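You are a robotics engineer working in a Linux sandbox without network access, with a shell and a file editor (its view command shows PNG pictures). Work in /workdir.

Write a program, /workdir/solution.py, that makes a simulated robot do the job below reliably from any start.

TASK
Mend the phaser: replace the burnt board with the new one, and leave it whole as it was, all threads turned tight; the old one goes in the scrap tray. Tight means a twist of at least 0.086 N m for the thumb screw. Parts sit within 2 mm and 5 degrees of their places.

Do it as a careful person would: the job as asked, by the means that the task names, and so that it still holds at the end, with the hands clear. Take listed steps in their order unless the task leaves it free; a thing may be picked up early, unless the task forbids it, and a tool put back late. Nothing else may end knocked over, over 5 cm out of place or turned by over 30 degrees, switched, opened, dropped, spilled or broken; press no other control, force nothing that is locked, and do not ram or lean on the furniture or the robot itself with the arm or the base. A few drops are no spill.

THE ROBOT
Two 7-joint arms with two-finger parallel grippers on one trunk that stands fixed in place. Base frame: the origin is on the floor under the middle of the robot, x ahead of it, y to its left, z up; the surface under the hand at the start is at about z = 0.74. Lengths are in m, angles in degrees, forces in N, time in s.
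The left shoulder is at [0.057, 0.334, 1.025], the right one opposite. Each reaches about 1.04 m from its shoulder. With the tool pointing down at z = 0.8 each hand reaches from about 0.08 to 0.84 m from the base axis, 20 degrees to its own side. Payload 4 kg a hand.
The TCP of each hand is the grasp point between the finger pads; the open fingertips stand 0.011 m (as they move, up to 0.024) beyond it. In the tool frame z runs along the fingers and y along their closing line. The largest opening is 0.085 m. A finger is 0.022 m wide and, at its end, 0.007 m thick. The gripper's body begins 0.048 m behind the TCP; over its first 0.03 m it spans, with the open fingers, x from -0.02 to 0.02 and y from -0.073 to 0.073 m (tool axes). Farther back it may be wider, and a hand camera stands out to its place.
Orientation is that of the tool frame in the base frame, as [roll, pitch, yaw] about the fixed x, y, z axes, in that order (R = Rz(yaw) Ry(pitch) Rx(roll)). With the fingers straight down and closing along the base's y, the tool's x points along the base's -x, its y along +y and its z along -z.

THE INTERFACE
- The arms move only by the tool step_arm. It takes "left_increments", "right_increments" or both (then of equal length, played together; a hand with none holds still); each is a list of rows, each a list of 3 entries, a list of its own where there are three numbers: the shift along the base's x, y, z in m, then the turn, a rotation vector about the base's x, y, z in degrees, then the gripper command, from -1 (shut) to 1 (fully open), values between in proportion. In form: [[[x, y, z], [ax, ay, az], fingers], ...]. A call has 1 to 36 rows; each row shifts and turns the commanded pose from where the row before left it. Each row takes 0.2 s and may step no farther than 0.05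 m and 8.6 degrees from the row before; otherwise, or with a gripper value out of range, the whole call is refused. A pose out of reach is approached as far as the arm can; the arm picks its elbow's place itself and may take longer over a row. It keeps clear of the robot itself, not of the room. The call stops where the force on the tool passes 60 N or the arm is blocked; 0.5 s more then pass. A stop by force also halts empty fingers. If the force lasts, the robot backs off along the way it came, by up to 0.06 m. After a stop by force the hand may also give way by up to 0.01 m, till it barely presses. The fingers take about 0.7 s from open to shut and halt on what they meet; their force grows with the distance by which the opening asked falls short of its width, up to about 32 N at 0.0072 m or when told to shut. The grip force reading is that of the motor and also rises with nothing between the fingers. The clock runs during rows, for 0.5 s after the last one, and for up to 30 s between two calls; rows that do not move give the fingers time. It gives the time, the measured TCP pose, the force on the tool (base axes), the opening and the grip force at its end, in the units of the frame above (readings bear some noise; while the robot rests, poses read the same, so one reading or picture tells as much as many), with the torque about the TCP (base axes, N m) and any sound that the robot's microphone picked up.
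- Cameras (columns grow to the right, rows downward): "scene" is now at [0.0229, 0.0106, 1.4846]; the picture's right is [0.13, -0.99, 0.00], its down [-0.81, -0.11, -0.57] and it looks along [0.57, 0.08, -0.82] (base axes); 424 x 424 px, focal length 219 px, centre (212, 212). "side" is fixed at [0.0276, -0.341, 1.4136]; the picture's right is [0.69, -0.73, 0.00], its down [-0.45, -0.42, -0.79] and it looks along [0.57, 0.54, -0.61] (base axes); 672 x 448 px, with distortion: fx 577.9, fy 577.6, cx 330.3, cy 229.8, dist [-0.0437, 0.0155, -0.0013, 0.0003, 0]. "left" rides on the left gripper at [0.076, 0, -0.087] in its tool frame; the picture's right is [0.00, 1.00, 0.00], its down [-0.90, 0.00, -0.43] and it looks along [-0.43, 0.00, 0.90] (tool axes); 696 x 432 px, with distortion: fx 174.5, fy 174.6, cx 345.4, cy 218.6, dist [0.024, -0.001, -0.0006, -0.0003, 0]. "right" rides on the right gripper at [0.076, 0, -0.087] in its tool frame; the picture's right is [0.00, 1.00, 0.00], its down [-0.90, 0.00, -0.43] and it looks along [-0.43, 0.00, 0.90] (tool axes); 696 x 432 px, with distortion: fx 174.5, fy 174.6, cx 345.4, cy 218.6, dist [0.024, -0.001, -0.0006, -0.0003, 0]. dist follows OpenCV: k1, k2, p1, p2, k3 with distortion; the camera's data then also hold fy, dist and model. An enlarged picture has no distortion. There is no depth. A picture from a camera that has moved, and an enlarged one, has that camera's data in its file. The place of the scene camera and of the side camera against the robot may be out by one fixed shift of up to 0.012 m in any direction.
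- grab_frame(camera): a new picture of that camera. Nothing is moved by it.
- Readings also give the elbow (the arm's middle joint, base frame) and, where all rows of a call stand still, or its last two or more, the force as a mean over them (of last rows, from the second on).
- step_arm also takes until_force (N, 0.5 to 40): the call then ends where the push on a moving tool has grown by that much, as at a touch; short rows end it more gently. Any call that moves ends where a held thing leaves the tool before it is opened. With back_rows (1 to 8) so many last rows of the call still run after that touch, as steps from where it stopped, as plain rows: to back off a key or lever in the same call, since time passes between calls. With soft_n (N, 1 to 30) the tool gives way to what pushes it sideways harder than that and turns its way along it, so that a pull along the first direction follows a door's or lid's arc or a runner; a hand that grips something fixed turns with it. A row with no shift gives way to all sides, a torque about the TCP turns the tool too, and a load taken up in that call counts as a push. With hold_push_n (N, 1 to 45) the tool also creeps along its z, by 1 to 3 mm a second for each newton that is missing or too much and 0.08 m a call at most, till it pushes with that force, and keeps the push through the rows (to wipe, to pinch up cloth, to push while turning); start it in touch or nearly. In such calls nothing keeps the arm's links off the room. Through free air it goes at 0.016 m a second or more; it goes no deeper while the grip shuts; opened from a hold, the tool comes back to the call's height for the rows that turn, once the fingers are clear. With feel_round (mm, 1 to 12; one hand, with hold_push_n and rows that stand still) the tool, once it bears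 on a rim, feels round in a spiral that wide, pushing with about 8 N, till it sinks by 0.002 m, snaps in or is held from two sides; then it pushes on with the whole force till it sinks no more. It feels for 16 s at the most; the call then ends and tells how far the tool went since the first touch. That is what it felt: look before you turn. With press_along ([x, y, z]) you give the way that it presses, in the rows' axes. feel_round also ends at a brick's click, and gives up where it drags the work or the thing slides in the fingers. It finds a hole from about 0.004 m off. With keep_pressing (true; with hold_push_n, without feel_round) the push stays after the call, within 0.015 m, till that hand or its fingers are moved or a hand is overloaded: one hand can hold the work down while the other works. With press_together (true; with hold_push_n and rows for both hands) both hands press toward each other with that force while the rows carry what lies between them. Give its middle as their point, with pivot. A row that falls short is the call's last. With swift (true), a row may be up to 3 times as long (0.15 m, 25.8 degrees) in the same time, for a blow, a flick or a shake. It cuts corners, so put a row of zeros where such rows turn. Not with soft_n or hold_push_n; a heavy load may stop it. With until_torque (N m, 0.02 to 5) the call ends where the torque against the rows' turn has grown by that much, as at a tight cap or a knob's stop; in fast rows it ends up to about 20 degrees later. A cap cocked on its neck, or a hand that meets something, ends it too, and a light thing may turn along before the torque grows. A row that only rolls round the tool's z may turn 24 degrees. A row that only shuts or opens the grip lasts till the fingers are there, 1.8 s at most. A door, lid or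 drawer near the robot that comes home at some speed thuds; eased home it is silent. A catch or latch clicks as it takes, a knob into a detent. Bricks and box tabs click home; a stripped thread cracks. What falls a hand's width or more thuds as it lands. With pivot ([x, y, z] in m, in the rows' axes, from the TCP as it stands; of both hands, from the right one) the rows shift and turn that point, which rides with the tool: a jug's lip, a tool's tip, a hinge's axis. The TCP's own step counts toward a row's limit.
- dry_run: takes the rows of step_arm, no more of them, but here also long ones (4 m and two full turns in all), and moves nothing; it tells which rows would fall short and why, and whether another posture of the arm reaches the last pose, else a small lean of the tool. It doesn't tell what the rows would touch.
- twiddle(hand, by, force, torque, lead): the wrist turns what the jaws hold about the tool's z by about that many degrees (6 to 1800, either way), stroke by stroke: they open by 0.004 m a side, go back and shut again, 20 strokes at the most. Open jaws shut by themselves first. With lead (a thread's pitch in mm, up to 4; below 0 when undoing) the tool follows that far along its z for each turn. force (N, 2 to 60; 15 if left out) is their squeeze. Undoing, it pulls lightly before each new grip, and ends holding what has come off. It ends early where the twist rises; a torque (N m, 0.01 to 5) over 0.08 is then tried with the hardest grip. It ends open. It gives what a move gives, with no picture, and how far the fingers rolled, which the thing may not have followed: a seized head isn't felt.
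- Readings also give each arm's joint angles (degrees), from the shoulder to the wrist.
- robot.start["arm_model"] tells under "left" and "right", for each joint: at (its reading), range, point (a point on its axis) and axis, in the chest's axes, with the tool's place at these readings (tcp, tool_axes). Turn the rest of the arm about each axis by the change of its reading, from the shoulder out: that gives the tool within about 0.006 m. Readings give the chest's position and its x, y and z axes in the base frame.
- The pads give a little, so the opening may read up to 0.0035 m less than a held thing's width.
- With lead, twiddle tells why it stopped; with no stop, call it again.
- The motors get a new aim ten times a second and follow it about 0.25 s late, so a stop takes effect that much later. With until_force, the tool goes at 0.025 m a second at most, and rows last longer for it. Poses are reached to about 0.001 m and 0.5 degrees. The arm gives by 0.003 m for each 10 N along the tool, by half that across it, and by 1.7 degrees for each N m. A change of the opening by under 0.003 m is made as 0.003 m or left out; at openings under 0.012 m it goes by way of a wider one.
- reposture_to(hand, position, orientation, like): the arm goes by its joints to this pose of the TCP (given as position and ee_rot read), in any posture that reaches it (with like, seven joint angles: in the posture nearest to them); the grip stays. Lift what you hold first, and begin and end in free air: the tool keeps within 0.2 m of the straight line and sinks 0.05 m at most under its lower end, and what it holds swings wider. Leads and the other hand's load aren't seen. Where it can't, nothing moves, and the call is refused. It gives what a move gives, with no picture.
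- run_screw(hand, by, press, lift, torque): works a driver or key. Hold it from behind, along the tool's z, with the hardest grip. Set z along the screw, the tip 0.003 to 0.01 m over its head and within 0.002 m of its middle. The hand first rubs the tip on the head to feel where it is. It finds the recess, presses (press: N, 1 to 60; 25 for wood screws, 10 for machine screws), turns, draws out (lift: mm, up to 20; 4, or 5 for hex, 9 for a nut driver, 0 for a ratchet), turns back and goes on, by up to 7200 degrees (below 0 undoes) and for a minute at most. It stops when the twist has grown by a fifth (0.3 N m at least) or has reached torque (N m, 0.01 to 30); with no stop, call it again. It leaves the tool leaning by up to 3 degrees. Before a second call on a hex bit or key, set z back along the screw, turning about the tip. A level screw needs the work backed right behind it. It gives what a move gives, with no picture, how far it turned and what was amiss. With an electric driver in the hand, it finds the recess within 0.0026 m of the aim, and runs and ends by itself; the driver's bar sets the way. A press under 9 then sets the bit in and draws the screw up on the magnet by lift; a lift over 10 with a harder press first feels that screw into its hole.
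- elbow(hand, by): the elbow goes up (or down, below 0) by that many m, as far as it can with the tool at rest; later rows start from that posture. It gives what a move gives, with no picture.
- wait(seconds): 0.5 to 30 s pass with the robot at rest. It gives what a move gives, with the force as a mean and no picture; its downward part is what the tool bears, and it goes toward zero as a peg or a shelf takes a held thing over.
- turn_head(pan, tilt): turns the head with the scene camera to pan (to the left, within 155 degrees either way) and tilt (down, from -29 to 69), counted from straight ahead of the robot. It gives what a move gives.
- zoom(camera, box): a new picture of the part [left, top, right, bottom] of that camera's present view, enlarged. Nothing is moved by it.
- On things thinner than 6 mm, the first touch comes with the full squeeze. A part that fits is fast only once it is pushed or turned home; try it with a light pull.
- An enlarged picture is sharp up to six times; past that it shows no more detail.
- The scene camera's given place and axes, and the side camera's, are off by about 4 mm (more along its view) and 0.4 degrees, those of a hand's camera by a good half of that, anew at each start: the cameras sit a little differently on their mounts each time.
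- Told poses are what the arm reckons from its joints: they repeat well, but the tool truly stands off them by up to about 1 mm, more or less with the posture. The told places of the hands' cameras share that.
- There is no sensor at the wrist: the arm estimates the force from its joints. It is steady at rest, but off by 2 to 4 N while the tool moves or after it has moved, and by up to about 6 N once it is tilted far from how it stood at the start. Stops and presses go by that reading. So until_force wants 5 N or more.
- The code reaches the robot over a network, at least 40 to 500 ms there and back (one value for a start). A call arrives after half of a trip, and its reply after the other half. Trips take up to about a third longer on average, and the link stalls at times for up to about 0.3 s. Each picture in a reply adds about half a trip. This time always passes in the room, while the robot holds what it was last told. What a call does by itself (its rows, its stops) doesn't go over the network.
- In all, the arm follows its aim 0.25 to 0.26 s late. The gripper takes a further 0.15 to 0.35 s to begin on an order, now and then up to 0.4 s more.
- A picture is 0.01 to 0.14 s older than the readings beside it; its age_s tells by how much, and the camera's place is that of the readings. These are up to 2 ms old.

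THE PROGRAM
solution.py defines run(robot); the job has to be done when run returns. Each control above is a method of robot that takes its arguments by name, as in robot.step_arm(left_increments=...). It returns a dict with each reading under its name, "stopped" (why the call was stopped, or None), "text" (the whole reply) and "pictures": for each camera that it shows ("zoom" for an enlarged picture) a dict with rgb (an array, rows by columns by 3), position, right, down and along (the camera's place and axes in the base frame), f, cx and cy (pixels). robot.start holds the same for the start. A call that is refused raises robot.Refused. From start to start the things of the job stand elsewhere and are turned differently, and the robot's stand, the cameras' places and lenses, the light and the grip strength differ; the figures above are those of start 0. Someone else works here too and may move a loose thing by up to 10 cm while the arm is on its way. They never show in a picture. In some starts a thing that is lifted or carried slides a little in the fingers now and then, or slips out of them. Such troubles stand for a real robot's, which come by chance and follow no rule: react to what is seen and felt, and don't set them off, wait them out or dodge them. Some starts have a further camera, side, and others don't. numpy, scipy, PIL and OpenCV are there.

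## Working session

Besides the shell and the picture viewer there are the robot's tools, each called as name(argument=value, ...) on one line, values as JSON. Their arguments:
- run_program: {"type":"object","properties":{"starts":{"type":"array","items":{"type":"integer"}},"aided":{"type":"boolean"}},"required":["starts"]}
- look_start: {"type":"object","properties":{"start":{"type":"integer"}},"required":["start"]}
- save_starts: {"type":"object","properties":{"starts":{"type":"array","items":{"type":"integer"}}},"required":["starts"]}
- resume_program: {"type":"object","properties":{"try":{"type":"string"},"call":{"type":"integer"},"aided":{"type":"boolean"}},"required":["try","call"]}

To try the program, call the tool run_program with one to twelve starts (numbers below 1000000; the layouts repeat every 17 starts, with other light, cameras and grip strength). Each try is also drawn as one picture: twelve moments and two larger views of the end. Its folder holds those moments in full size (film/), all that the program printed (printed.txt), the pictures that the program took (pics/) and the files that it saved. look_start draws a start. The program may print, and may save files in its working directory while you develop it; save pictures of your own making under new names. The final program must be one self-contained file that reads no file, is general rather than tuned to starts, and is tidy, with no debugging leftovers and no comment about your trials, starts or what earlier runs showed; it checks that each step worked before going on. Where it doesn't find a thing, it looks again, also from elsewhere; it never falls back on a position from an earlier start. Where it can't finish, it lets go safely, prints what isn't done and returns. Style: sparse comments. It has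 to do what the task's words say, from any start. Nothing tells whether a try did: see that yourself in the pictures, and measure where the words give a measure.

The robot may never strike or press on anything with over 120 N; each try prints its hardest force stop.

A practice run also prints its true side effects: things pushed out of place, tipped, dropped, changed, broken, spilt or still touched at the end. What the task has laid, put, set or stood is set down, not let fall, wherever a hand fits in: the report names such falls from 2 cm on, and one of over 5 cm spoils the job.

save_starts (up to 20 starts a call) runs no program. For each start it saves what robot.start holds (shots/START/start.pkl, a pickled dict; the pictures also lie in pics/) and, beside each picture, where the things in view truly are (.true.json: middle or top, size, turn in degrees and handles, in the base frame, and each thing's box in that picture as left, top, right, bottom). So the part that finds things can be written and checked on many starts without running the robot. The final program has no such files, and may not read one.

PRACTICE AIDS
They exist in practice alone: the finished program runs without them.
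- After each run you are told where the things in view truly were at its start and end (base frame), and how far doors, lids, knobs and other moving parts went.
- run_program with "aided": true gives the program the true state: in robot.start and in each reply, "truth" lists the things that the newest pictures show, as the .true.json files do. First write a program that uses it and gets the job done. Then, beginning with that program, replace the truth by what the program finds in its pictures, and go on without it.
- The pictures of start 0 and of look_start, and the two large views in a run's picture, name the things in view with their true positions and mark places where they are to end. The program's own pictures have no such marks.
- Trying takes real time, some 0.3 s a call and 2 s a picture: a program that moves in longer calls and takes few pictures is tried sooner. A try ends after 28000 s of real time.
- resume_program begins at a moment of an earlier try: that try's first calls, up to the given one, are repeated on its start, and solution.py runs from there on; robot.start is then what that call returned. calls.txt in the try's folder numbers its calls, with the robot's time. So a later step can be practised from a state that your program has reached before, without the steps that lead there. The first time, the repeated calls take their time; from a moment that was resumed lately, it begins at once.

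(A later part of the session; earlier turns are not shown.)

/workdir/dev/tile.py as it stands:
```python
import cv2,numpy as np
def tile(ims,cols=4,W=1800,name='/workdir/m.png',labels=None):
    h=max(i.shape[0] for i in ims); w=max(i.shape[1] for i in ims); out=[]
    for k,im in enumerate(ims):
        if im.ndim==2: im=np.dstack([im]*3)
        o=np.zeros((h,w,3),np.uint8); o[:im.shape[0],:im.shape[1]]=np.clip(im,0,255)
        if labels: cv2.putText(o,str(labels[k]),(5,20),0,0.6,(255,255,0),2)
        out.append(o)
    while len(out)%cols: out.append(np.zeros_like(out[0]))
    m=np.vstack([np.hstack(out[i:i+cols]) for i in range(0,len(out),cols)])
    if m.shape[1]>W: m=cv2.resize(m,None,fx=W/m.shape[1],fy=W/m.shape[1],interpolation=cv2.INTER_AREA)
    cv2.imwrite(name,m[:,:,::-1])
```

```bash
cd /workdir && cat dev/trace.py dev/build.py dev/vl.py; ls; ls runs* 2>/dev/null | tail -20
```

```text
# ---- development tracing
import pickle, functools, traceback, sys
np.set_printoptions(precision=1, suppress=True, linewidth=250)
LOG = open('log.txt', 'w'); DEPTH = [0]; STATE = dict(clock=0, truth=[], n=0, calls=0); PICS = []
def say(*a):
    print('%5.0f #%d' % (STATE['clock'], STATE['calls']), ' ' * DEPTH[0], *a, file=LOG, flush=True)
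def brief(x):
    if isinstance(x, Pose): return '<%.1f %.1f %.1f y%.1f>' % (*x.xy * 1000, x.z * 1000, x.yaw)
    if isinstance(x, Hand): return x.side[0].upper()
    if isinstance(x, Thing): return x.name
    if isinstance(x, View): return 'v%s' % getattr(x, 'n', '?')
    if isinstance(x, (Grasp, Job)): return ''
    if isinstance(x, np.ndarray): return '' if x.ndim > 1 else '[' + ' '.join('%.4f' % v for v in x) + ']'
    if isinstance(x, (tuple, list)): return '(' + ' '.join(brief(v) for v in x[:6]) + ')'
    if isinstance(x, float): return '%.4g' % x
    if callable(x): return getattr(x, '__name__', '')
    return str(x)
def tr():
    return '; '.join('%s %s y%.0f t%.0f' % (t['name'].split()[0], ' '.join('%.0f' % (c * 1000) for c in t['centre']), t['yaw'] + 90, t.get('tilt', 0)) for t in STATE['truth']
        if 'centre' in t and t['name'] in ('back plate', 'new board', 'burnt board', 'thumb screw', 'phaser pedal', 'screw block'))
class Spy:
    def __init__(s, robot): s.r = robot; s.Refused = robot.Refused; s.start = robot.start
    def __getattr__(s, name):
        def call(**k):
            r = getattr(s.r, name)(**k); STATE['calls'] += 1
            STATE['clock'] = r.get('clock', STATE['clock'])
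            if r.get('pictures') and 'truth' in r: STATE['truth'] = r['truth']['things'] if isinstance(r['truth'], dict) else r['truth']
            opts = {a: b for a, b in k.items() if 'increments' not in a}
            if name == 'twiddle' or (name == 'step_arm' and (opts or r.get('stopped') or r.get('heard'))):
                side = k.get('hand') or ('left' if 'left_increments' in k else 'right')
                std = ('clock', 'left_', 'right_', 'chest', 'head pan', 'right joints', 'left joints')
                extra = ' | '.join(l[:60] if 'changed by as much' in l else l[:330] for l in r['text'].split('\n') if not l.startswith(std))
                say('*', side[0], opts, np.array(r[side + '_position']) * 1000 - [0, 0, 24], r[side + '_ee_rot'], 'F', r[side + '_wrist_force'], 'w', r[side + '_width'], extra)
            return r
        return call
def traced(f, name, quiet=False):
    @functools.wraps(f)
    def g(*a, **k):
        if not quiet: say(name, *[brief(x) for x in a])
        DEPTH[0] += 1
        try: r = f(*a, **k)
        except Lost: say('LOST in', name); raise
        finally: DEPTH[0] -= 1
        if quiet: say(name, *[brief(x) for x in a], '->', brief(r))
        elif r is not None: say('->', brief(r))
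        return r
    return g
for _n, _f in list(vars(Job).items()):
    if callable(_f) and _n not in ('__init__', 'park', 'travel', 'hover', 'nearer', 'steps', 'screw_hand', 'plate_hand', 'board_grips', 'overview', 'patiently', 'release', 'carry'): setattr(Job, _n, traced(_f, _n))
_fit = fit
def fit(view, outline, pose, *a, **k):
    p, q = _fit(view, outline, pose, *a, **k)
    say('fit', brief(view), len(outline), brief(p), 'q%.2f' % q, 'from', brief(pose))
    if hasattr(view, 'n'): PICS[view.n]['fits'].append((outline, tuple(pose), tuple(p), q))
    return p, q
spot = traced(spot, 'spot', True); camera_error = traced(camera_error, 'camera_error', True)
def keep(v):
    v.n = len(PICS); cv2.imwrite('v%03d.png' % v.n, v.rgb[:, :, ::-1])
    PICS.append(dict(position=v.position, right=v.axes[0], down=v.axes[1], along=v.axes[2], f=v.focal[0], fy=v.focal[1], cx=v.centre[0], cy=v.centre[1], dist=v.dist,
        tool=v.tool and (v.tool[0], v.tool[1].as_quat(), v.tool[2]), truth=STATE['truth'], fits=[]))
    if STATE['truth']: say('   T v%d' % v.n, tr())
    return v
_look, _over, _settle = Hand.look, Job.overview, Hand.settle
Hand.look = lambda s, *a, **k: keep(_look(s, *a, **k))
Job.overview = lambda s, *a, **k: keep(_over(s, *a, **k))
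def settle(s, p):
    _settle(s, p); say('settled', (s.pos - p) * 1000, 'lean', s.lean, 'yaw %.1f' % s.yaw, 'J', [round(x) for x in s.reply[s.side + '_joint angles']])
Hand.settle = settle
SAVED = {}
def snapshot(job):
    return dict(job={k: v for k, v in vars(job).items() if k not in ('robot', 'hands', 'left', 'right')},
        hands=[{k: v for k, v in vars(h).items() if k not in ('robot', 'wide', 'reply')} for h in job.hands])
def plain(x):
    if isinstance(x, Pose): return ('Pose', [x.xy.tolist(), float(x.z), float(x.yaw)])
    if isinstance(x, Rot): return ('Rot', x.as_quat().tolist())
    if isinstance(x, np.ndarray): return ('arr', x.tolist())
    if isinstance(x, dict): return ('dict', [(k, plain(v)) for k, v in x.items()])
    if isinstance(x, (tuple, list)): return (type(x).__name__ if type(x) in (tuple, list) else 'tuple', [plain(v) for v in x])
    if isinstance(x, (np.floating, np.integer, np.bool_)): return ('raw', x.item())
    return ('raw', x if x is None or isinstance(x, (int, float, str, bool)) else None)
def unplain(p):
    k, v = p
    return {'Pose': lambda: Pose(np.array(v[0]), v[1], v[2]), 'Rot': lambda: Rot.from_quat(v), 'arr': lambda: np.array(v), 'dict': lambda: {a: unplain(b) for a, b in v},
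        'tuple': lambda: tuple(map(unplain, v)), 'list': lambda: list(map(unplain, v)), 'raw': lambda: v}[k]()
_steps = Job.steps
RESUME = None; STOP = None
def steps(job):
    if RESUME:
        st = unplain(RESUME['state']); vars(job).update(st['job']); STATE['calls'] += RESUME['calls']
        for h, d in zip(job.hands, st['hands']): vars(h).update(d)
    for i, s in enumerate(_steps(job)):
        if RESUME and i < RESUME['step']: continue
        if STOP is not None and i >= STOP: return
        SAVED[i] = dict(step=i, calls=STATE['calls'], state=plain(snapshot(job)))
        say('=== STEP', i, s[0]); yield s
Job.steps = steps
_run = run
def run(robot):
    try: _run(Spy(robot)); print('ran through at %.0f s' % STATE['clock'])
    except Exception as e:
        say(traceback.format_exc()); print('EXC', repr(e)[:200])
    finally:
        pickle.dump(PICS, open('pics.pkl', 'wb')); pickle.dump(SAVED, open('saved.pkl', 'wb'))
# build.py [final] | [resume RUN STEP] [stop N] [extra FILE]
import sys,pickle,glob
a=sys.argv[1:]; s=''.join(open(f'/workdir/src/{f}.py').read() for f in ('a_head','b_see','b_things','c_hand','d_job'))
if 'final' not in a:
    s+=open('/workdir/dev/trace.py').read()
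    if 'resume' in a:
        i=a.index('resume'); d=glob.glob('/workdir/runs/'+a[i+1]+'*')[0]; r=pickle.load(open(d+'/saved.pkl','rb'))[int(a[i+2])]
        s+='RESUME = %r\n'%r; print('resume',d.split('/')[-1],'call',r['calls'])
    if 'stop' in a: s+='STOP = %s\n'%a[a.index('stop')+1]
    if 'extra' in a: s+=open(a[a.index('extra')+1]).read()
open('/workdir/solution.py','w').write(s); compile(s,'solution.py','exec')
import sys,pickle,json,glob; sys.path.insert(0,'/workdir/dev')
from tile import *
for f in ('a_head','b_see','b_things'):
    try: exec(open(f'/workdir/src/{f}.py').read())
    except FileNotFoundError: pass
def V(d,shift=np.zeros(3)):
    t=d.get('tool'); t=t and (t[0],Rot.from_quat(t[1]),t[2])
    return View(d,t[1].apply(shift) if t else (0,0,0),t)
def P(path,tool=None):
    d=json.load(open(path+'.json')); d['rgb']=cv2.imread(path+'.png')[:,:,::-1].copy(); return View(d,(0,0,0),tool)
def T(tr,name):
    if isinstance(tr,dict): tr=tr['things']
    return [x for x in tr if x['name']==name]
def draw(v,outline,pose,im=None,col=(0,255,255)):
    im=v.rgb.copy() if im is None else im
    pts,_=placed(outline,pose); ok=v.shows(pts)
    for (u,w),k in zip(v.project(pts)-0.5,ok): cv2.circle(im,(int(u*16),int(w*16)),16,col if k else (255,0,255),-1,cv2.LINE_AA,4)
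    return im
S=[1,2,3,4,5,6,7,8,9,10,11,13]
D={s:pickle.load(open(f'/workdir/runs/019_start{s}/data.pkl','rb')) for s in S}
np.set_printoptions(precision=2,suppress=True,linewidth=200)
near=rectangle(0.058,0.118,0,0,corner=0.005); near=near[np.abs(near[:,0])>0.013]
def calib(s):
    d=D[s]; c=np.array(T(d['truth'],'back plate')[0]['centre'][:2])
    vs=[V(d['ped0']),V(d['ped180'])]; r=[]
    for v in vs:
        pl=Plan(v,c,0.07,0.819,0.0005)
        dark=pl.seen&(pl.light<np.median(pl.light[pl.orange])-0.8)
        b=min([b for b in pl.blobs(dark) if b.short>0.02],key=lambda b:apart(b.xy,c))
        r.append(fit(v,near,Pose(b.xy,0.811,b.yaw),0.0024,2,0.008))
    return camera_error(vs,near,[p for p,_ in r],0.811),c,[q for _,q in r]
dev
lst.py
m.png
m1.png
m2.png
m3.png
mont.py
pics
runs
shots
solution.py
src
start0
018_start2
018_start3
018_start4
018_start5
018_start6
018_start7
018_start8
018_start9
019_start1
019_start10
019_start11
019_start13
019_start2
019_start3
019_start4
019_start5
019_start6
019_start7
019_start8
019_start9
```

```bash
cd /workdir && python dev/build.py && wc -l solution.py
```

```text
1052 solution.py
```

run_program(starts=[0,2], aided=true)

```text
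start 0: the program ran to its end; ended at 626 s after 243 calls; force stops 0; side effects: none; picture: runs/020_start0/film.png
truly, at the start (base frame, m): back plate middle [0.55, 0.04, 0.813], turned -90.0 degrees; new board middle [0.582, 0.253, 0.752], turned 123.0 degrees; thumb screw middle [0.55, 0.093, 0.813], turned -90.0 degrees; thumb screw middle [0.55, -0.012, 0.813], turned -90.0 degrees; scrap top [0.612, -0.143, 0.744], turned -90.0 degrees; screw block middle [0.505, -0.13, 0.749], turned -90.0 degrees; pole piece middle [0.532, -0.246, 0.759], turned -90.0 degrees; pole piece middle [0.568, -0.246, 0.759], turned -90.0 degrees; pole piece middle [0.532, -0.278, 0.759], turned -90.0 degrees; scrap tray middle [0.612, -0.143, 0.751], turned -90.0 degrees; pole piece middle [0.568, -0.278, 0.759], turned -90.0 degrees; pole piece middle [0.532, -0.31, 0.759], turned -90.0 degrees; phaser pedal middle [0.55, 0.04, 0.783], turned -90.0 degrees; pole piece middle [0.568, -0.31, 0.759], turned -90.0 degrees; pole block middle [0.55, -0.294, 0.748], turned -90.0 degrees; pole piece middle [0.532, -0.342, 0.759], turned -90.0 degrees
truly, at the end (base frame, m): back plate middle [0.582, 0.168, 0.768], turned 47.0 degrees; new board middle [0.553, 0.054, 0.796], turned -90.0 degrees; thumb screw middle [0.575, 0.273, 0.748], turned -107.0 degrees; thumb screw middle [0.502, -0.153, 0.759], turned -2.0 degrees; scrap top [0.612, -0.143, 0.744], turned -90.0 degrees; phaser pedal middle [0.549, 0.04, 0.783], turned -90.0 degrees; screw block middle [0.503, -0.13, 0.749], turned -90.0 degrees; scrap tray middle [0.612, -0.143, 0.751], turned -90.0 degrees; leaflet middle [0.88, 0.106, 0.873], turned -100.0 degrees; pole piece middle [0.568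, -0.246, 0.759], turned -90.0 degrees; pole piece middle [0.532, -0.246, 0.759], turned -90.0 degrees; bone top nut middle [0.515, 0.451, 0.753], turned 0.0 degrees; bush nut middle [0.495, 0.499, 0.752], turned -39.0 degrees; bush washer middle [0.533, 0.499, 0.757], turned -90.0 degrees; bush nut middle [0.495, 0.541, 0.752], turned -56.0 degrees; pole piece middle [0.568, -0.278, 0.759], turned -90.0 degrees
EXC Stuck("a thumb screw doesn't tighten")

start 2: the program ran to its end; ended at 783 s after 257 calls; force stops 0; side effects: none; picture: runs/020_start2/film.png
truly, at the start (base frame, m): back plate middle [0.55, -0.06, 0.813], turned -90.0 degrees; new board middle [0.309, 0.004, 0.752], turned -45.0 degrees; thumb screw middle [0.55, -0.007, 0.813], turned -90.0 degrees; thumb screw middle [0.55, -0.112, 0.813], turned -90.0 degrees; scrap top [0.612, -0.243, 0.744], turned -90.0 degrees; screw block middle [0.505, -0.23, 0.749], turned -90.0 degrees; pole piece middle [0.532, -0.346, 0.759], turned -90.0 degrees; pole piece middle [0.568, -0.346, 0.759], turned -90.0 degrees; pole piece middle [0.532, -0.378, 0.759], turned -90.0 degrees; pole piece middle [0.568, -0.378, 0.759], turned -90.0 degrees; pole piece middle [0.532, -0.41, 0.759], turned -90.0 degrees; pole block middle [0.55, -0.394, 0.748], turned -90.0 degrees; scrap tray middle [0.612, -0.243, 0.751], turned -90.0 degrees; pole piece middle [0.568, -0.41, 0.759], turned -90.0 degrees; pole piece middle [0.532, -0.442, 0.759], turned -90.0 degrees; phaser pedal middle [0.55, -0.06, 0.783], turned -90.0 degrees
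truly, at the end (base frame, m): back plate middle [0.55, -0.06, 0.813], turned -90.0 degrees; new board middle [0.55, -0.046, 0.792], turned -90.0 degrees; thumb screw middle [0.549, -0.007, 0.813], turned -31.0 degrees; thumb screw middle [0.55, -0.112, 0.813], turned -47.0 degrees; burnt board middle [0.598, -0.244, 0.756], turned -90.0 degrees; scrap top [0.612, -0.243, 0.744], turned -90.0 degrees; bush nut middle [0.495, 0.399, 0.752], turned -39.0 degrees; bone top nut middle [0.515, 0.351, 0.753], turned 0.0 degrees; bush nut middle [0.495, 0.441, 0.752], turned -56.0 degrees; ukulele neck middle [0.41, 0.548, 0.767], turned -90.0 degrees; pole piece middle [0.532, -0.346, 0.759], turned -90.0 degrees; pole piece middle [0.532, -0.378, 0.759], turned -90.0 degrees; pole piece middle [0.532, -0.41, 0.759], turned -90.0 degrees; bush washer middle [0.533, 0.399, 0.757], turned -90.0 degrees; pole piece middle [0.532, -0.442, 0.759], turned -90.0 degrees; bush nut middle [0.495, 0.483, 0.752], turned -73.0 degrees
ran through at 783 s
```

```bash
cd /workdir && grep -v '   T v' runs/020_start0/log.txt | cut -c1-330
```

```text
    2 #4  === STEP 0 find the parts
    2 #4  look_round 
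    2 #4   find  pedal <400.0 0.0 811.5 y0.0>
    8 #9    spot v0 pedal <400.0 0.0 811.5 y0.0> 0.45 -> <550.0 41.3 811.5 y0.0>
    8 #9   -> <550.0 41.3 811.5 y0.0>
   10 #12   spot v1 screw block <550.0 41.3 758.0 y0.0> 0.45 -> <506.3 -130.0 758.0 y0.0>
   10 #12   spot v1 scrap tray <550.0 41.3 744.0 y0.0> 0.45 -> <614.9 -142.0 744.0 y0.9>
   10 #12   spot v1 new board <550.0 41.3 748.5 y0.0> 0.45 -> <580.9 255.0 748.5 y-71.6>
   10 #12   calibrate  L
   15 #15    spot v2 pedal <550.0 41.3 811.5 y0.0> 0.04 -> <550.6 37.7 811.5 y0.0>
   15 #15    fit v2 118 <550.5 37.7 812.7 y0.2> q0.88 from <550.6 37.7 811.5 y0.0>
   19 #17    spot v3 pedal <550.0 41.3 811.5 y0.0> 0.04 -> <551.5 38.9 811.5 y0.0>
   19 #17    fit v3 118 <551.7 39.2 812.6 y0.2> q0.80 from <551.5 38.9 811.5 y0.0>
   23 #18    camera_error (v2 v3)  (<550.5 37.7 812.7 y0.2> <551.7 39.2 812.6 y0.2>) 0.8115 -> [-0.0006 0.0007 0.0012]
   23 #18    locate  L pedal <550.0 41.3 811.5 y0.0>
   24 #20     spot v4 pedal <550.0 41.3 811.5 y0.0> 0.04 -> <550.6 38.3 811.5 y0.0>
   24 #20     fit v4 118 <551.2 38.5 811.4 y0.2> q0.78 from <550.6 38.3 811.5 y0.0>
   24 #20    -> <551.2 38.5 811.4 y0.2>
   24 #20   calibrate  R
   31 #24    spot v5 pedal <551.2 38.5 811.5 y0.2> 0.04 -> <550.6 41.5 811.5 y0.0>
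   31 #24    fit v5 118 <550.9 41.4 812.5 y0.0> q0.81 from <550.6 41.5 811.5 y0.0>
   35 #26    spot v6 pedal <551.2 38.5 811.5 y0.2> 0.04 -> <549.4 39.7 811.5 y0.0>
   35 #26    fit v6 118 <549.6 39.7 812.8 y0.0> q0.82 from <549.4 39.7 811.5 y0.0>
   38 #27    camera_error (v5 v6)  (<550.9 41.4 812.5 y0.0> <549.6 39.7 812.8 y0.0>) 0.8115 -> [0.0007 -0.0009 0.0012]
   38 #27    locate  R pedal <551.2 38.5 811.5 y0.2>
   40 #29     spot v7 pedal <551.2 38.5 811.5 y0.2> 0.04 -> <549.7 40.9 811.5 y0.0>
   40 #29     fit v7 118 <550.4 40.9 811.6 y0.1> q0.89 from <549.7 40.9 811.5 y0.0>
   40 #29    -> <550.4 40.9 811.6 y0.1>
   40 #29  -> True
   40 #29  === STEP 1 undo a screw
   40 #29  undo_screw  -1
   40 #29   see_head  R <550.4 -11.6 811.5 y0.1> [0.0000 -0.0000]
   43 #32    fit v8 48 <550.2 -11.5 811.5 y0.1> q0.46 from <550.4 -11.6 811.5 y0.1>
   43 #32   -> <550.2 -11.5 811.5 y0.1>
   43 #32   pick  R <550.2 -11.5 811.5 y0.1>   0 [0.0000 -0.0000]
   47 #35    * r {'until_force': 8} [550.1 -11.9 812.7] [-180.0, 0.1, 179.9] F [-0.8, -0.5, -0.8] w 0.0266 
   47 #36    fit v9 48 <550.2 -11.9 811.5 y0.1> q0.54 from <550.2 -11.5 811.5 y0.1>
   51 #40    settled [0.1 0.7 0. ] lean [ 0. -0.] yaw 0.0 J [5, 68, -71, 71, 62, 81, 110]
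   52 #41   -> True
   52 #41   strokes  R 7 -1
  160 #49   * r {'hand': 'right', 'by': -720, 'lead': -0.7} [550.1 -11.3 822.6] [179.7, 0.3, -130.5] F [-1.7, -1.1, -3.1] w 0.0169 fingers rolled: -410.0 | strokes: 3 | stopped: it has come off its thread and is still held
  160 #49  -> True
  160 #49  === STEP 2 park a screw
  160 #49  park_screw  -1
  166 #53   spot v10 screw block <506.3 -130.0 758.0 y0.0> 0.04 -> <504.8 -128.8 758.0 y0.0>
  166 #53   fit v10 124 <505.4 -129.4 758.0 y-0.0> q0.84 from <504.8 -128.8 758.0 y0.0>
  166 #53   check_grip  R  0
  166 #54    fit v11 48 <507.9 -151.3 802.3 y0.0> q0.62 from <506.8 -152.4 802.3 y0.0>
  166 #54   -> True
  166 #54   insert  R <505.4 -151.4 758.0 y0.0> 0.009 6 0.003
  172 #59    settled [-0.3 -0.8 -0.2] lean [0.4 0. ] yaw 0.0 J [8, 43, -20, 98, 20, 42, 142]
  175 #60    * r {'until_force': 6} [ 504.3 -153.2  758.6] [179.6, 0.0, -179.8] F [-0.6, -1.6, -1.0] w 0.0169 stopped in row 8 (right hand): the force on the tool changed
  175 #60   -> True
  177 #62  -> True
  177 #62  === STEP 3 undo a screw
  177 #62  undo_screw  1
  177 #62   see_head  R <550.3 93.4 811.5 y0.1> [0.0000 -0.0000]
  180 #65    fit v12 48 <549.8 93.6 811.5 y0.1> q0.52 from <550.3 93.4 811.5 y0.1>
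  180 #65   -> <549.8 93.6 811.5 y0.1>
  180 #65   pick  R <549.8 93.6 811.5 y0.1>   0 [0.0000 -0.0000]
  184 #68    * r {'until_force': 8} [550.1  93.2 813.2] [-179.8, -0.2, -179.8] F [-0.6, -1.3, -1.4] w 0.0274 
  184 #69    fit v13 48 <549.8 93.7 811.5 y0.1> q0.52 from <549.8 93.6 811.5 y0.1>
  188 #73    settled [ 0.3 -0.5  0.1] lean [ 0. -0.] yaw 0.0 J [33, 59, -20, 52, 18, 72, 130]
  190 #74   -> True
  190 #74   strokes  R 7 -1
  300 #82   * r {'hand': 'right', 'by': -720, 'lead': -0.7} [549.5  93.2 822.5] [179.9, 0.0, -140.1] F [-0.8, -1.0, -1.7] w 0.0169 fingers rolled: -400.0 | strokes: 3 | stopped: it has come off its thread and is still held
  300 #82  -> True
  300 #82  === STEP 4 park a screw
  300 #82  park_screw  1
  306 #86   spot v14 screw block <505.4 -129.4 758.0 y-0.0> 0.04 -> <504.5 -130.9 758.0 y0.0>
  306 #86   fit v14 124 <505.3 -130.2 758.0 y-0.1> q0.87 from <504.5 -130.9 758.0 y0.0>
  306 #86   check_grip  R  0
  306 #87    fit v15 48 <505.5 -107.4 803.7 y0.0> q0.47 from <505.3 -107.4 803.7 y0.0>
  306 #87   -> True
  306 #87   insert  R <505.3 -108.2 758.0 y0.0> 0.009 6 0.003
  312 #92    settled [-0.1 -0.4 -0.1] lean [0.1 0.1] yaw 0.0 J [12, 46, -24, 94, 24, 46, 134]
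  315 #93    * r {'until_force': 6} [ 504.8 -108.6  759.4] [180.0, -0.3, -179.7] F [-0.3, -1.8, 0.4] w 0.0169 stopped in row 8 (right hand): the force on the tool changed
  315 #93   -> True
  317 #95  -> True
  317 #95  === STEP 5 take the plate off
  317 #95  take_plate_off 
  317 #95   free_spot  (R) 0.066
  323 #100   -> [0.4044 0.0389]
  323 #100   pick_plate 
  325 #101    locate  R back plate
  329 #103     spot v17 back plate <550.4 40.9 811.5 y0.1> 0.04 -> <549.8 40.9 811.5 y0.0>
  329 #103     fit v17 168 <550.4 40.8 811.6 y0.7> q0.86 from <549.8 40.9 811.5 y0.0>
  329 #103    -> <550.4 40.8 811.6 y0.7>
  329 #103    pick  R <550.4 40.8 811.6 y0.7>   0.6548 [0.0000 0.0000]
  334 #106     * r {'until_force': 8} [551.1  40.6 812.6] [179.9, 0.2, -179.6] F [-1.8, -2.2, -0.8] w 0.0601 
  334 #107     fit v18 168 <550.4 40.9 811.6 y0.6> q0.91 from <550.4 40.8 811.6 y0.7>
  336 #109     settled [-0.1  0.2  0. ] lean [0. 0.] yaw 0.7 J [18, 60, -45, 63, 40, 72, 120]
  338 #110    -> True
  338 #110   -> True
  338 #110   set_down  R  <404.4 38.9 746.5 y0.1>
  345 #113    * r {'until_force': 6} [403.9  39.5 748.2] [179.9, 0.1, 179.9] F [-1.1, -2.1, 0.1] w 0.0439 stopped in row 9 (right hand): the force on the tool changed
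  348 #115   -> <403.9 39.4 746.5 y-0.1>
  348 #115  -> True
  348 #115  === STEP 6 pull the burnt board
  348 #115  pull_burnt_board 
  349 #116   see_case  R
  352 #118    fit v19 244 <550.6 41.0 807.5 y0.6> q0.77 from <550.4 40.9 808.5 y0.1>
  352 #118   -> v19
  352 #118   fit v19 130 <551.4 55.1 788.1 y0.6> q0.60 from <550.4 55.0 788.1 y0.6>
  352 #118   pick  R <551.4 55.1 788.1 y0.6>   0.5666 [0.0000 -0.0000]
  358 #121    * r {'until_force': 8} [551.9  54.8 791.2] [180.0, -0.1, -179.2] F [-0.9, -1.3, -1.1] w 0.0284 
  358 #122    fit v20 130 <552.5 54.9 788.1 y0.6> q0.68 from <551.4 55.1 788.1 y0.6>
  362 #126    settled [ 0.5 -0.1  0.1] lean [ 0. -0.] yaw 0.6 J [20, 62, -44, 61, 41, 71, 120]
  363 #127   -> True
  363 #127   brace 
  372 #130    * l {'until_force': 6} [550.4 100.8 803.9] [179.8, -59.9, -89.3] F [0.2, -1.3, 1.2] w 0.0493 stopped in row 8 (left hand): the force on the tool changed 
  376 #132   * r {} [551.5  55.1 807.3] [180.0, 0.0, -179.2] F [0.4, 0.0, -5.3] w 0.018 heard: pop
  376 #132   unbrace 
  383 #135  -> True
  383 #135  === STEP 7 scrap the burnt board
  383 #135  scrap_burnt_board 
  387 #137   spot v21 scrap tray <614.9 -142.0 744.0 y0.9> 0.14 -> <605.6 -142.0 744.0 y0.0>
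  387 #137   set_down  R  <605.6 -142.0 752.5 y0.0>
  392 #140    * r {'until_force': 6} [ 606.8 -142.1  755.5] [180.0, -0.1, -179.7] F [-0.7, -1.9, 0.7] w 0.018 stopped in row 9 (right hand): the force on the tool changed
  394 #142   -> <606.2 -142.1 752.5 y0.3>
  394 #142  -> True
  394 #142  === STEP 8 fit the new board
  394 #142  fit_new_board 
  395 #143   see_case  L
  403 #147    fit v22 244 <550.9 38.2 807.6 y0.5> q0.74 from <550.6 41.0 807.5 y0.6>
  403 #147   -> v22
  403 #147   locate  L new board
  405 #149    spot v23 new board <580.9 255.0 748.5 y-71.6> 0.04 -> <581.8 251.1 748.5 y-90.0>
  405 #149    fit v23 130 <582.3 251.2 748.3 y33.4> q0.75 from <582.3 251.1 748.5 y33.0>
  405 #149   -> <582.3 251.2 748.3 y-146.6>
  405 #149   pick  L <582.3 251.2 748.3 y-146.6>   213.4 [0.0000 -0.0000]
  414 #153    * l {'until_force': 8} [581.5 251.3 751.1] [179.7, 0.1, 33.4] F [2.1, -0.3, -0.9] w 0.0284 
  414 #154    fit v24 130 <582.2 251.2 748.3 y-146.7> q0.84 from <582.3 251.2 748.3 y-146.6>
  417 #156    settled [ 0.2  0.  -0.3] lean [ 0. -0.] yaw 213.4 J [39, 59, 58, 90, -55, 63, 0]
  418 #157   -> True
  426 #159   check_grip  L  0.002
  426 #160    fit v25 130 <549.0 51.5 825.3 y-359.3> q0.79 from <550.4 52.5 823.0 y-359.5>
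  426 #160   -> True
  426 #160   insert  L <550.8 52.2 788.2 y0.5> 0.007 22 0.0012
  432 #165    settled [-0.5  0.3  0.6] lean [0. 0.] yaw 0.3 J [36, 47, 12, 79, -10, 55, 158]
  434 #166    * l {'until_force': 22} [552.1  52.4 798. ] [179.7, 0.2, -179.9] F [1.1, 0.4, 0.8] w 0.018 stopped in row 8 (left hand): the force on the tool changed 
  443 #167    * l {'hold_push_n': 22, 'feel_round': 3} [547.4  54.1 795.7] [-179.7, 2.4, 179.4] F [2.4, -0.2, -1.5] w 0.018 the left tool went since the first touch: [-0.0047, -0.0003, -0.0017] | stopped in row 3 (left hand): it sank and bears again, or is held from two sides; the commanded pose is now the measured one
  443 #167   -> False
  445 #169   see_case  L
  447 #171    fit v26 244 <550.5 37.7 807.5 y0.2> q0.76 from <550.9 38.2 807.6 y0.5>
  447 #171   -> v26
  447 #171   fit v26 130 <550.8 51.9 792.5 y0.1> q0.53 from <550.4 51.7 788.1 y0.2>
  447 #171  -> True
  447 #171  === STEP 9 put the plate on
  447 #171  put_plate_on 
  447 #171   see_case  R
  455 #174    fit v27 244 <549.9 40.5 807.5 y0.0> q0.85 from <550.5 37.7 807.5 y0.2>
  455 #174   -> v27
  455 #174   pick_plate 
  457 #175    locate  R back plate
  459 #177     spot v28 back plate <403.9 39.4 746.5 y-0.1> 0.04 -> <403.3 39.7 746.5 y0.0>
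  459 #177     fit v28 168 <404.2 39.6 746.2 y0.1> q0.85 from <403.3 39.7 746.5 y0.0>
  459 #177    -> <404.2 39.6 746.2 y0.1>
  459 #177    pick  R <404.2 39.6 746.2 y0.1>   0.1066 [0.0000 0.0000]
  464 #180     * r {'until_force': 8} [404.7  40.  747.7] [-179.9, -0.1, 179.9] F [-0.4, -1.4, -0.6] w 0.0605 
  464 #181     fit v29 168 <403.5 39.6 746.2 y0.1> q0.77 from <404.2 39.6 746.2 y0.1>
  468 #185     settled [ 0.4  0.2 -0.4] lean [0. 0.] yaw 0.1 J [22, 54, -43, 92, 45, 52, 97]
  470 #186    -> True
  470 #186   -> True
  475 #188   check_grip  R  0.002
  475 #189    fit v30 168 <549.7 40.5 821.1 y0.0> q0.77 from <550.3 40.4 821.1 y0.0>
  475 #189   -> True
  475 #189   insert  R <549.9 40.5 810.5 y0.0> 0.003 6 0.0007
  481 #194    settled [-0.8  0.3 -0.9] lean [0. 0.] yaw 0.1 J [19, 60, -45, 62, 40, 72, 120]
  482 #195    * r {'until_force': 6} [550.4  40.9 816. ] [-179.9, -0.1, 179.9] F [-0.1, -2.3, -1.5] w 0.0439 stopped in row 4 (right hand): the force on the tool changed
  499 #196    * r {'hold_push_n': 8, 'feel_round': 3} [552.3  41.5 814.9] [179.5, -0.1, 179.5] F [-3.7, 3.1, 3.0] w 0.0439 the right tool went since the first touch: [0.0016, 0.0006, -0.0011]
  499 #196   -> False
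  502 #198   locate  R back plate
  503 #200    spot v31 back plate <549.9 40.5 810.5 y0.0> 0.04 -> <551.4 41.7 810.5 y-0.0>
  503 #200    fit v31 168 <551.1 42.1 812.9 y-0.8> q0.49 from <551.4 41.7 810.5 y-0.0>
  503 #201    spot v32 back plate <549.9 40.5 810.5 y0.0> 0.14 -> <551.3 41.5 810.5 y-0.0>
  505 #203    spot v33 back plate <551.3 41.5 810.5 y-0.0> 0.04 -> <551.9 41.8 810.5 y-0.0>
  505 #203    fit v33 168 <551.4 42.1 813.2 y-0.8> q0.51 from <551.9 41.8 810.5 y-0.0>
  505 #204    spot v34 back plate <551.3 41.5 810.5 y-0.0> 0.14 -> <551.9 41.7 810.5 y-0.0>
  508 #206    spot v35 back plate <551.9 41.7 810.5 y-0.0> 0.04 -> <551.6 41.1 810.5 y-0.0>
  508 #206    fit v35 168 <551.3 41.9 812.6 y-0.7> q0.59 from <551.6 41.1 810.5 y-0.0>
  508 #206   -> <551.3 41.9 812.6 y-0.7>
  508 #206  -> True
  508 #206  === STEP 10 start a screw
  508 #206  start_screw  1
  508 #206   locate  R screw block
  510 #208    spot v36 screw block <505.3 -130.2 758.0 y-0.1> 0.04 -> <504.4 -130.2 758.0 y-0.0>
  510 #208    fit v36 124 <505.1 -130.2 757.8 y-0.1> q0.85 from <504.4 -130.2 758.0 y-0.0>
  510 #208   -> <505.1 -130.2 757.8 y-0.1>
  510 #208   see_head  R <505.2 -108.2 758.0 y0.0> [0.0000 -0.0000]
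  513 #211    fit v37 48 <505.1 -108.1 758.0 y0.0> q0.60 from <505.2 -108.2 758.0 y0.0>
  513 #211   -> <505.1 -108.1 758.0 y0.0>
  513 #211   pick  R <505.1 -108.1 758.0 y0.0>   0 [0.0000 -0.0000]
  517 #214    * r {'until_force': 8} [ 506.4 -111.8  757.7] [-179.5, 0.1, -179.4] F [-2.8, -2.1, 3.4] w 0.0274 
  517 #215    fit v38 48 <504.7 -108.5 758.0 y0.0> q0.56 from <505.1 -108.1 758.0 y0.0>
  521 #218    settled [ 0.1 -0.2 -2.4] lean [ 0. -0.] yaw 0.0 J [2, 53, -43, 94, 44, 52, 118]
  522 #219   -> True
  526 #221   fit v39 32 <553.5 94.1 811.5 y0.0> q0.78 from <552.0 94.4 811.5 y0.0>
  526 #221   check_grip  R  0
  526 #222    fit v40 48 <549.7 96.6 836.4 y0.0> q0.64 from <551.1 94.3 836.4 y0.0>
  526 #222   -> True
  526 #222   insert  R <553.5 94.1 816.0 y0.0> 0.0045 6 0.002
  530 #225    settled [-0.2  0.1 -4.3] lean [0. 0.] yaw 0.0 J [27, 64, -42, 50, 39, 78, 122]
  531 #226    * r {'until_force': 6} [554.7  94.4 818.3] [-179.5, 0.1, -179.4] F [-1.8, -1.7, -3.0] w 0.0169 stopped in row 4 (right hand): the force on the tool changed
  549 #227    * r {'hold_push_n': 8, 'feel_round': 3} [558.1  92.8 814.3] [-179.1, 0.7, 179.6] F [-2.5, -1.9, 7.1] w 0.0169 the right tool went since the first touch: [0.0032, -0.0015, -0.004]
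  549 #227   -> True
  549 #227  -> True
  549 #227  === STEP 11 tighten a screw
  549 #227  tighten_screw  1
  555 #233   settled [ 0.3 -0.5 -4.1] lean [ 0. -0.] yaw -0.4 J [27, 64, -41, 50, 37, 77, 122]
  555 #233   strokes  R 6 1
  620 #240   * r {'hand': 'right', 'by': 900, 'lead': 0.7, 'torque': 0.15} [551.8  95.3 808.9] [-179.8, -0.2, -89.2] F [-1.5, -2.5, -2.5] w 0.0 fingers rolled: 0.0 | strokes: 0 | stopped: the jaws are shut, and hold nothing
  622 #241   * r {'hand': 'right', 'by': 900, 'lead': 0.7, 'torque': 0.15} [551.8  95.3 808.9] [-179.8, -0.2, -89.2] F [-1.5, -2.4, -2.4] w 0.0 fingers rolled: 0.0 | strokes: 0 | stopped: the jaws are shut, and hold nothing
  624 #242   * r {'hand': 'right', 'by': 900, 'lead': 0.7, 'torque': 0.15} [551.9  95.3 808.9] [-179.8, -0.2, -89.2] F [-1.6, -2.3, -2.5] w 0.0 fingers rolled: 0.0 | strokes: 0 | stopped: the jaws are shut, and hold nothing
  626 #243   * r {'hand': 'right', 'by': 900, 'lead': 0.7, 'torque': 0.15} [551.8  95.3 808.9] [-179.8, -0.2, -89.2] F [-1.4, -2.3, -2.6] w 0.0 fingers rolled: 0.0 | strokes: 0 | stopped: the jaws are shut, and hold nothing
  626 #243  Traceback (most recent call last):
  File "solution.py", line 1048, in run
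    try: _run(Spy(robot)); print('ran through at %.0f s' % STATE['clock'])
         ~~~~^^^^^^^^^^^^
  File "solution.py", line 945, in run
    job.patiently(step, *arguments)
    ~~~~~~~~~~~~~^^^^^^^^^^^^^^^^^^
  File "solution.py", line 712, in patiently
    if step(*arguments):
       ~~~~^^^^^^^^^^^^
  File "solution.py", line 990, in g
    try: r = f(*a, **k)
             ~^^^^^^^^^
  File "solution.py", line 800, in tighten_screw
    raise Stuck("a thumb screw doesn't tighten")
<run_path>.Stuck: a thumb screw doesn't tighten
```

View /workdir/runs/020_start0/film.png

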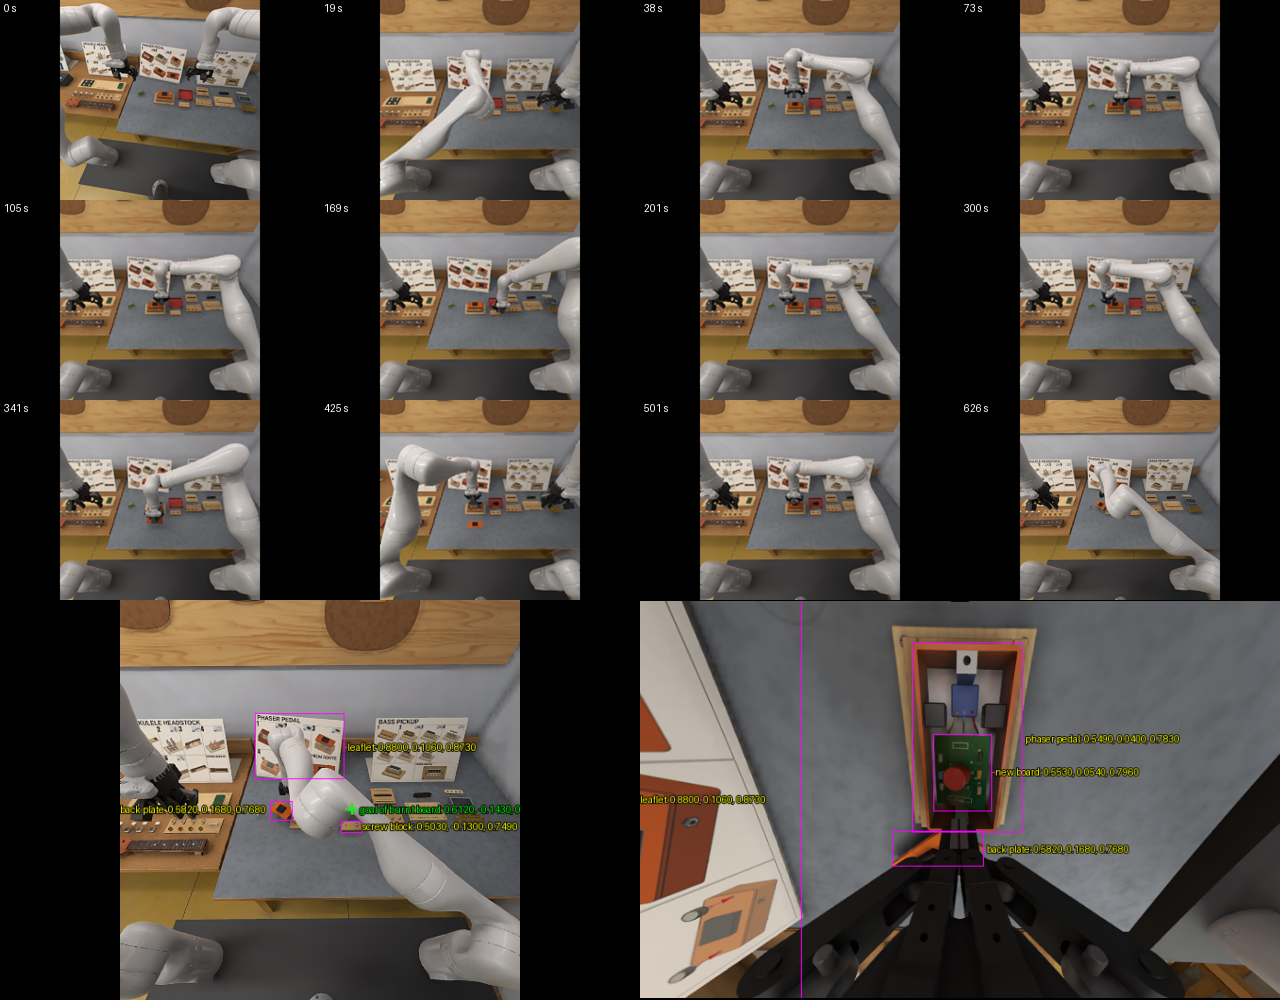

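```bash
cd /workdir && grep -A1 -E '   T v(9|10|11|14|15|19|20|22|24|25|26|27|30|37|38|40) ' runs/020_start0/log.txt | cut -c1-330; python - <<'E'
import pickle
p=pickle.load(open('/workdir/runs/020_start0/pics.pkl','rb'))
print(p[25]['truth'][0])
E
```

```text
   47 #36       T v9 back 550 40 813 y0 t0; new 582 253 752 y213 t0; thumb 550 93 813 y0 t0; thumb 550 -12 813 y0 t0; phaser 550 40 783 y0 t0; screw 505 -130 749 y0 t0
   47 #36    fit v9 48 <550.2 -11.9 811.5 y0.1> q0.54 from <550.2 -11.5 811.5 y0.1>
--
  166 #53      T v10 back 550 41 813 y0 t0; new 582 253 752 y213 t0; thumb 550 93 813 y0 t0; thumb 507 -153 805 y87 t0; screw 505 -130 749 y0 t0; phaser 550 41 783 y0 t0
  166 #53   spot v10 screw block <506.3 -130.0 758.0 y0.0> 0.04 -> <504.8 -128.8 758.0 y0.0>
--
  166 #54       T v11 back 550 41 813 y0 t0; new 582 253 752 y213 t0; thumb 550 93 813 y0 t0; thumb 506 -152 805 y87 t0; screw 505 -130 749 y0 t0; phaser 550 41 783 y0 t0
  166 #54    fit v11 48 <507.9 -151.3 802.3 y0.0> q0.62 from <506.8 -152.4 802.3 y0.0>
--
  306 #86      T v14 back 550 40 813 y1 t0; new 582 253 752 y213 t0; thumb 505 -108 806 y91 t1; thumb 504 -153 759 y87 t0; screw 505 -131 749 y0 t0; phaser 550 40 783 y1 t0
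  306 #86   spot v14 screw block <505.4 -129.4 758.0 y-0.0> 0.04 -> <504.5 -130.9 758.0 y0.0>
--
  306 #87       T v15 back 550 40 813 y1 t0; new 582 253 752 y213 t0; thumb 505 -107 806 y91 t1; thumb 504 -153 759 y87 t0; screw 505 -131 749 y0 t0; phaser 550 40 783 y1 t0
  306 #87    fit v15 48 <505.5 -107.4 803.7 y0.0> q0.47 from <505.3 -107.4 803.7 y0.0>
--
  352 #118       T v19 back 404 39 748 y0 t0; new 582 253 752 y213 t0; thumb 505 -109 759 y91 t0; thumb 504 -153 759 y87 t0; burnt 550 54 792 y1 t0; phaser 550 40 783 y1 t0; screw 505 -131 749 y0 t0
  352 #118    fit v19 244 <550.6 41.0 807.5 y0.6> q0.77 from <550.4 40.9 808.5 y0.1>
--
  358 #122       T v20 back 404 39 748 y0 t0; new 582 253 752 y213 t0; thumb 505 -109 759 y91 t0; thumb 504 -153 759 y87 t0; burnt 550 54 792 y1 t0; phaser 550 40 783 y1 t0; screw 505 -131 749 y0 t0
  358 #122    fit v20 130 <552.5 54.9 788.1 y0.6> q0.68 from <551.4 55.1 788.1 y0.6>
--
  403 #147       T v22 back 404 39 748 y0 t0; new 582 253 752 y213 t0; thumb 505 -109 759 y91 t0; thumb 504 -153 759 y87 t0; burnt 604 -143 756 y0 t0; phaser 550 40 783 y0 t0; screw 505 -131 749 y0 t0
  403 #147    fit v22 244 <550.9 38.2 807.6 y0.5> q0.74 from <550.6 41.0 807.5 y0.6>
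--
  414 #154       T v24 back 404 39 748 y0 t0; new 582 253 752 y213 t0; thumb 505 -109 759 y91 t0; thumb 504 -153 759 y87 t0; burnt 604 -143 756 y0 t0; phaser 550 40 783 y0 t0
  414 #154    fit v24 130 <582.2 251.2 748.3 y-146.7> q0.84 from <582.3 251.2 748.3 y-146.6>
--
  426 #160       T v25 back 404 39 748 y0 t0; new 550 53 827 y0 t0; thumb 505 -109 759 y91 t0; thumb 504 -153 759 y87 t0; burnt 604 -143 756 y0 t0; phaser 550 40 783 y0 t0; screw 505 -131 749 y0 t0
  426 #160    fit v25 130 <549.0 51.5 825.3 y-359.3> q0.79 from <550.4 52.5 823.0 y-359.5>
--
  447 #171       T v26 back 404 39 748 y0 t0; new 548 54 796 y0 t5; thumb 505 -109 759 y91 t0; thumb 504 -153 759 y87 t0; burnt 604 -143 756 y0 t0; phaser 549 40 783 y0 t0; screw 505 -131 749 y0 t0
  447 #171    fit v26 244 <550.5 37.7 807.5 y0.2> q0.76 from <550.9 38.2 807.6 y0.5>
--
  455 #174       T v27 back 404 39 748 y0 t0; new 548 54 796 y0 t5; thumb 505 -109 759 y91 t0; thumb 504 -153 759 y87 t0; burnt 604 -143 756 y0 t0; phaser 549 40 783 y0 t0; screw 505 -131 749 y0 t0
  455 #174    fit v27 244 <549.9 40.5 807.5 y0.0> q0.85 from <550.5 37.7 807.5 y0.2>
--
  475 #189       T v30 back 550 40 823 y0 t0; new 548 54 796 y0 t5; thumb 505 -109 759 y91 t0; thumb 504 -153 759 y87 t0; burnt 604 -143 756 y0 t0; phaser 549 40 783 y0 t0; screw 505 -131 749 y0 t0
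  475 #189    fit v30 168 <549.7 40.5 821.1 y0.0> q0.77 from <550.3 40.4 821.1 y0.0>
--
  513 #211       T v37 back 551 41 815 y0 t1; new 550 55 795 y0 t0; thumb 505 -109 759 y91 t0; thumb 504 -153 759 y87 t0; burnt 604 -143 756 y0 t0; screw 505 -131 749 y0 t0; phaser 550 41 783 y0 t0
  513 #211    fit v37 48 <505.1 -108.1 758.0 y0.0> q0.60 from <505.2 -108.2 758.0 y0.0>
--
  517 #215       T v38 back 551 41 815 y0 t1; new 550 55 795 y0 t0; thumb 505 -109 759 y91 t0; thumb 504 -153 759 y87 t0; burnt 604 -143 756 y0 t0; screw 505 -131 749 y0 t0; phaser 550 41 783 y0 t0
  517 #215    fit v38 48 <504.7 -108.5 758.0 y0.0> q0.56 from <505.1 -108.1 758.0 y0.0>
--
  526 #222       T v40 back 551 41 815 y0 t1; new 550 55 795 y0 t0; thumb 550 96 838 y91 t1; thumb 502 -153 759 y88 t0; burnt 604 -143 756 y0 t0; phaser 550 41 783 y0 t0; screw 503 -130 749 y0 t0
  526 #222    fit v40 48 <549.7 96.6 836.4 y0.0> q0.64 from <551.1 94.3 836.4 y0.0>
{'name': 'back plate', 'centre': [0.404, 0.039, 0.748], 'size': [0.118, 0.058, 0.016], 'yaw': -90.0, 'tilt': 0, 'foot_top_z': [0.74, 0.755]}
```

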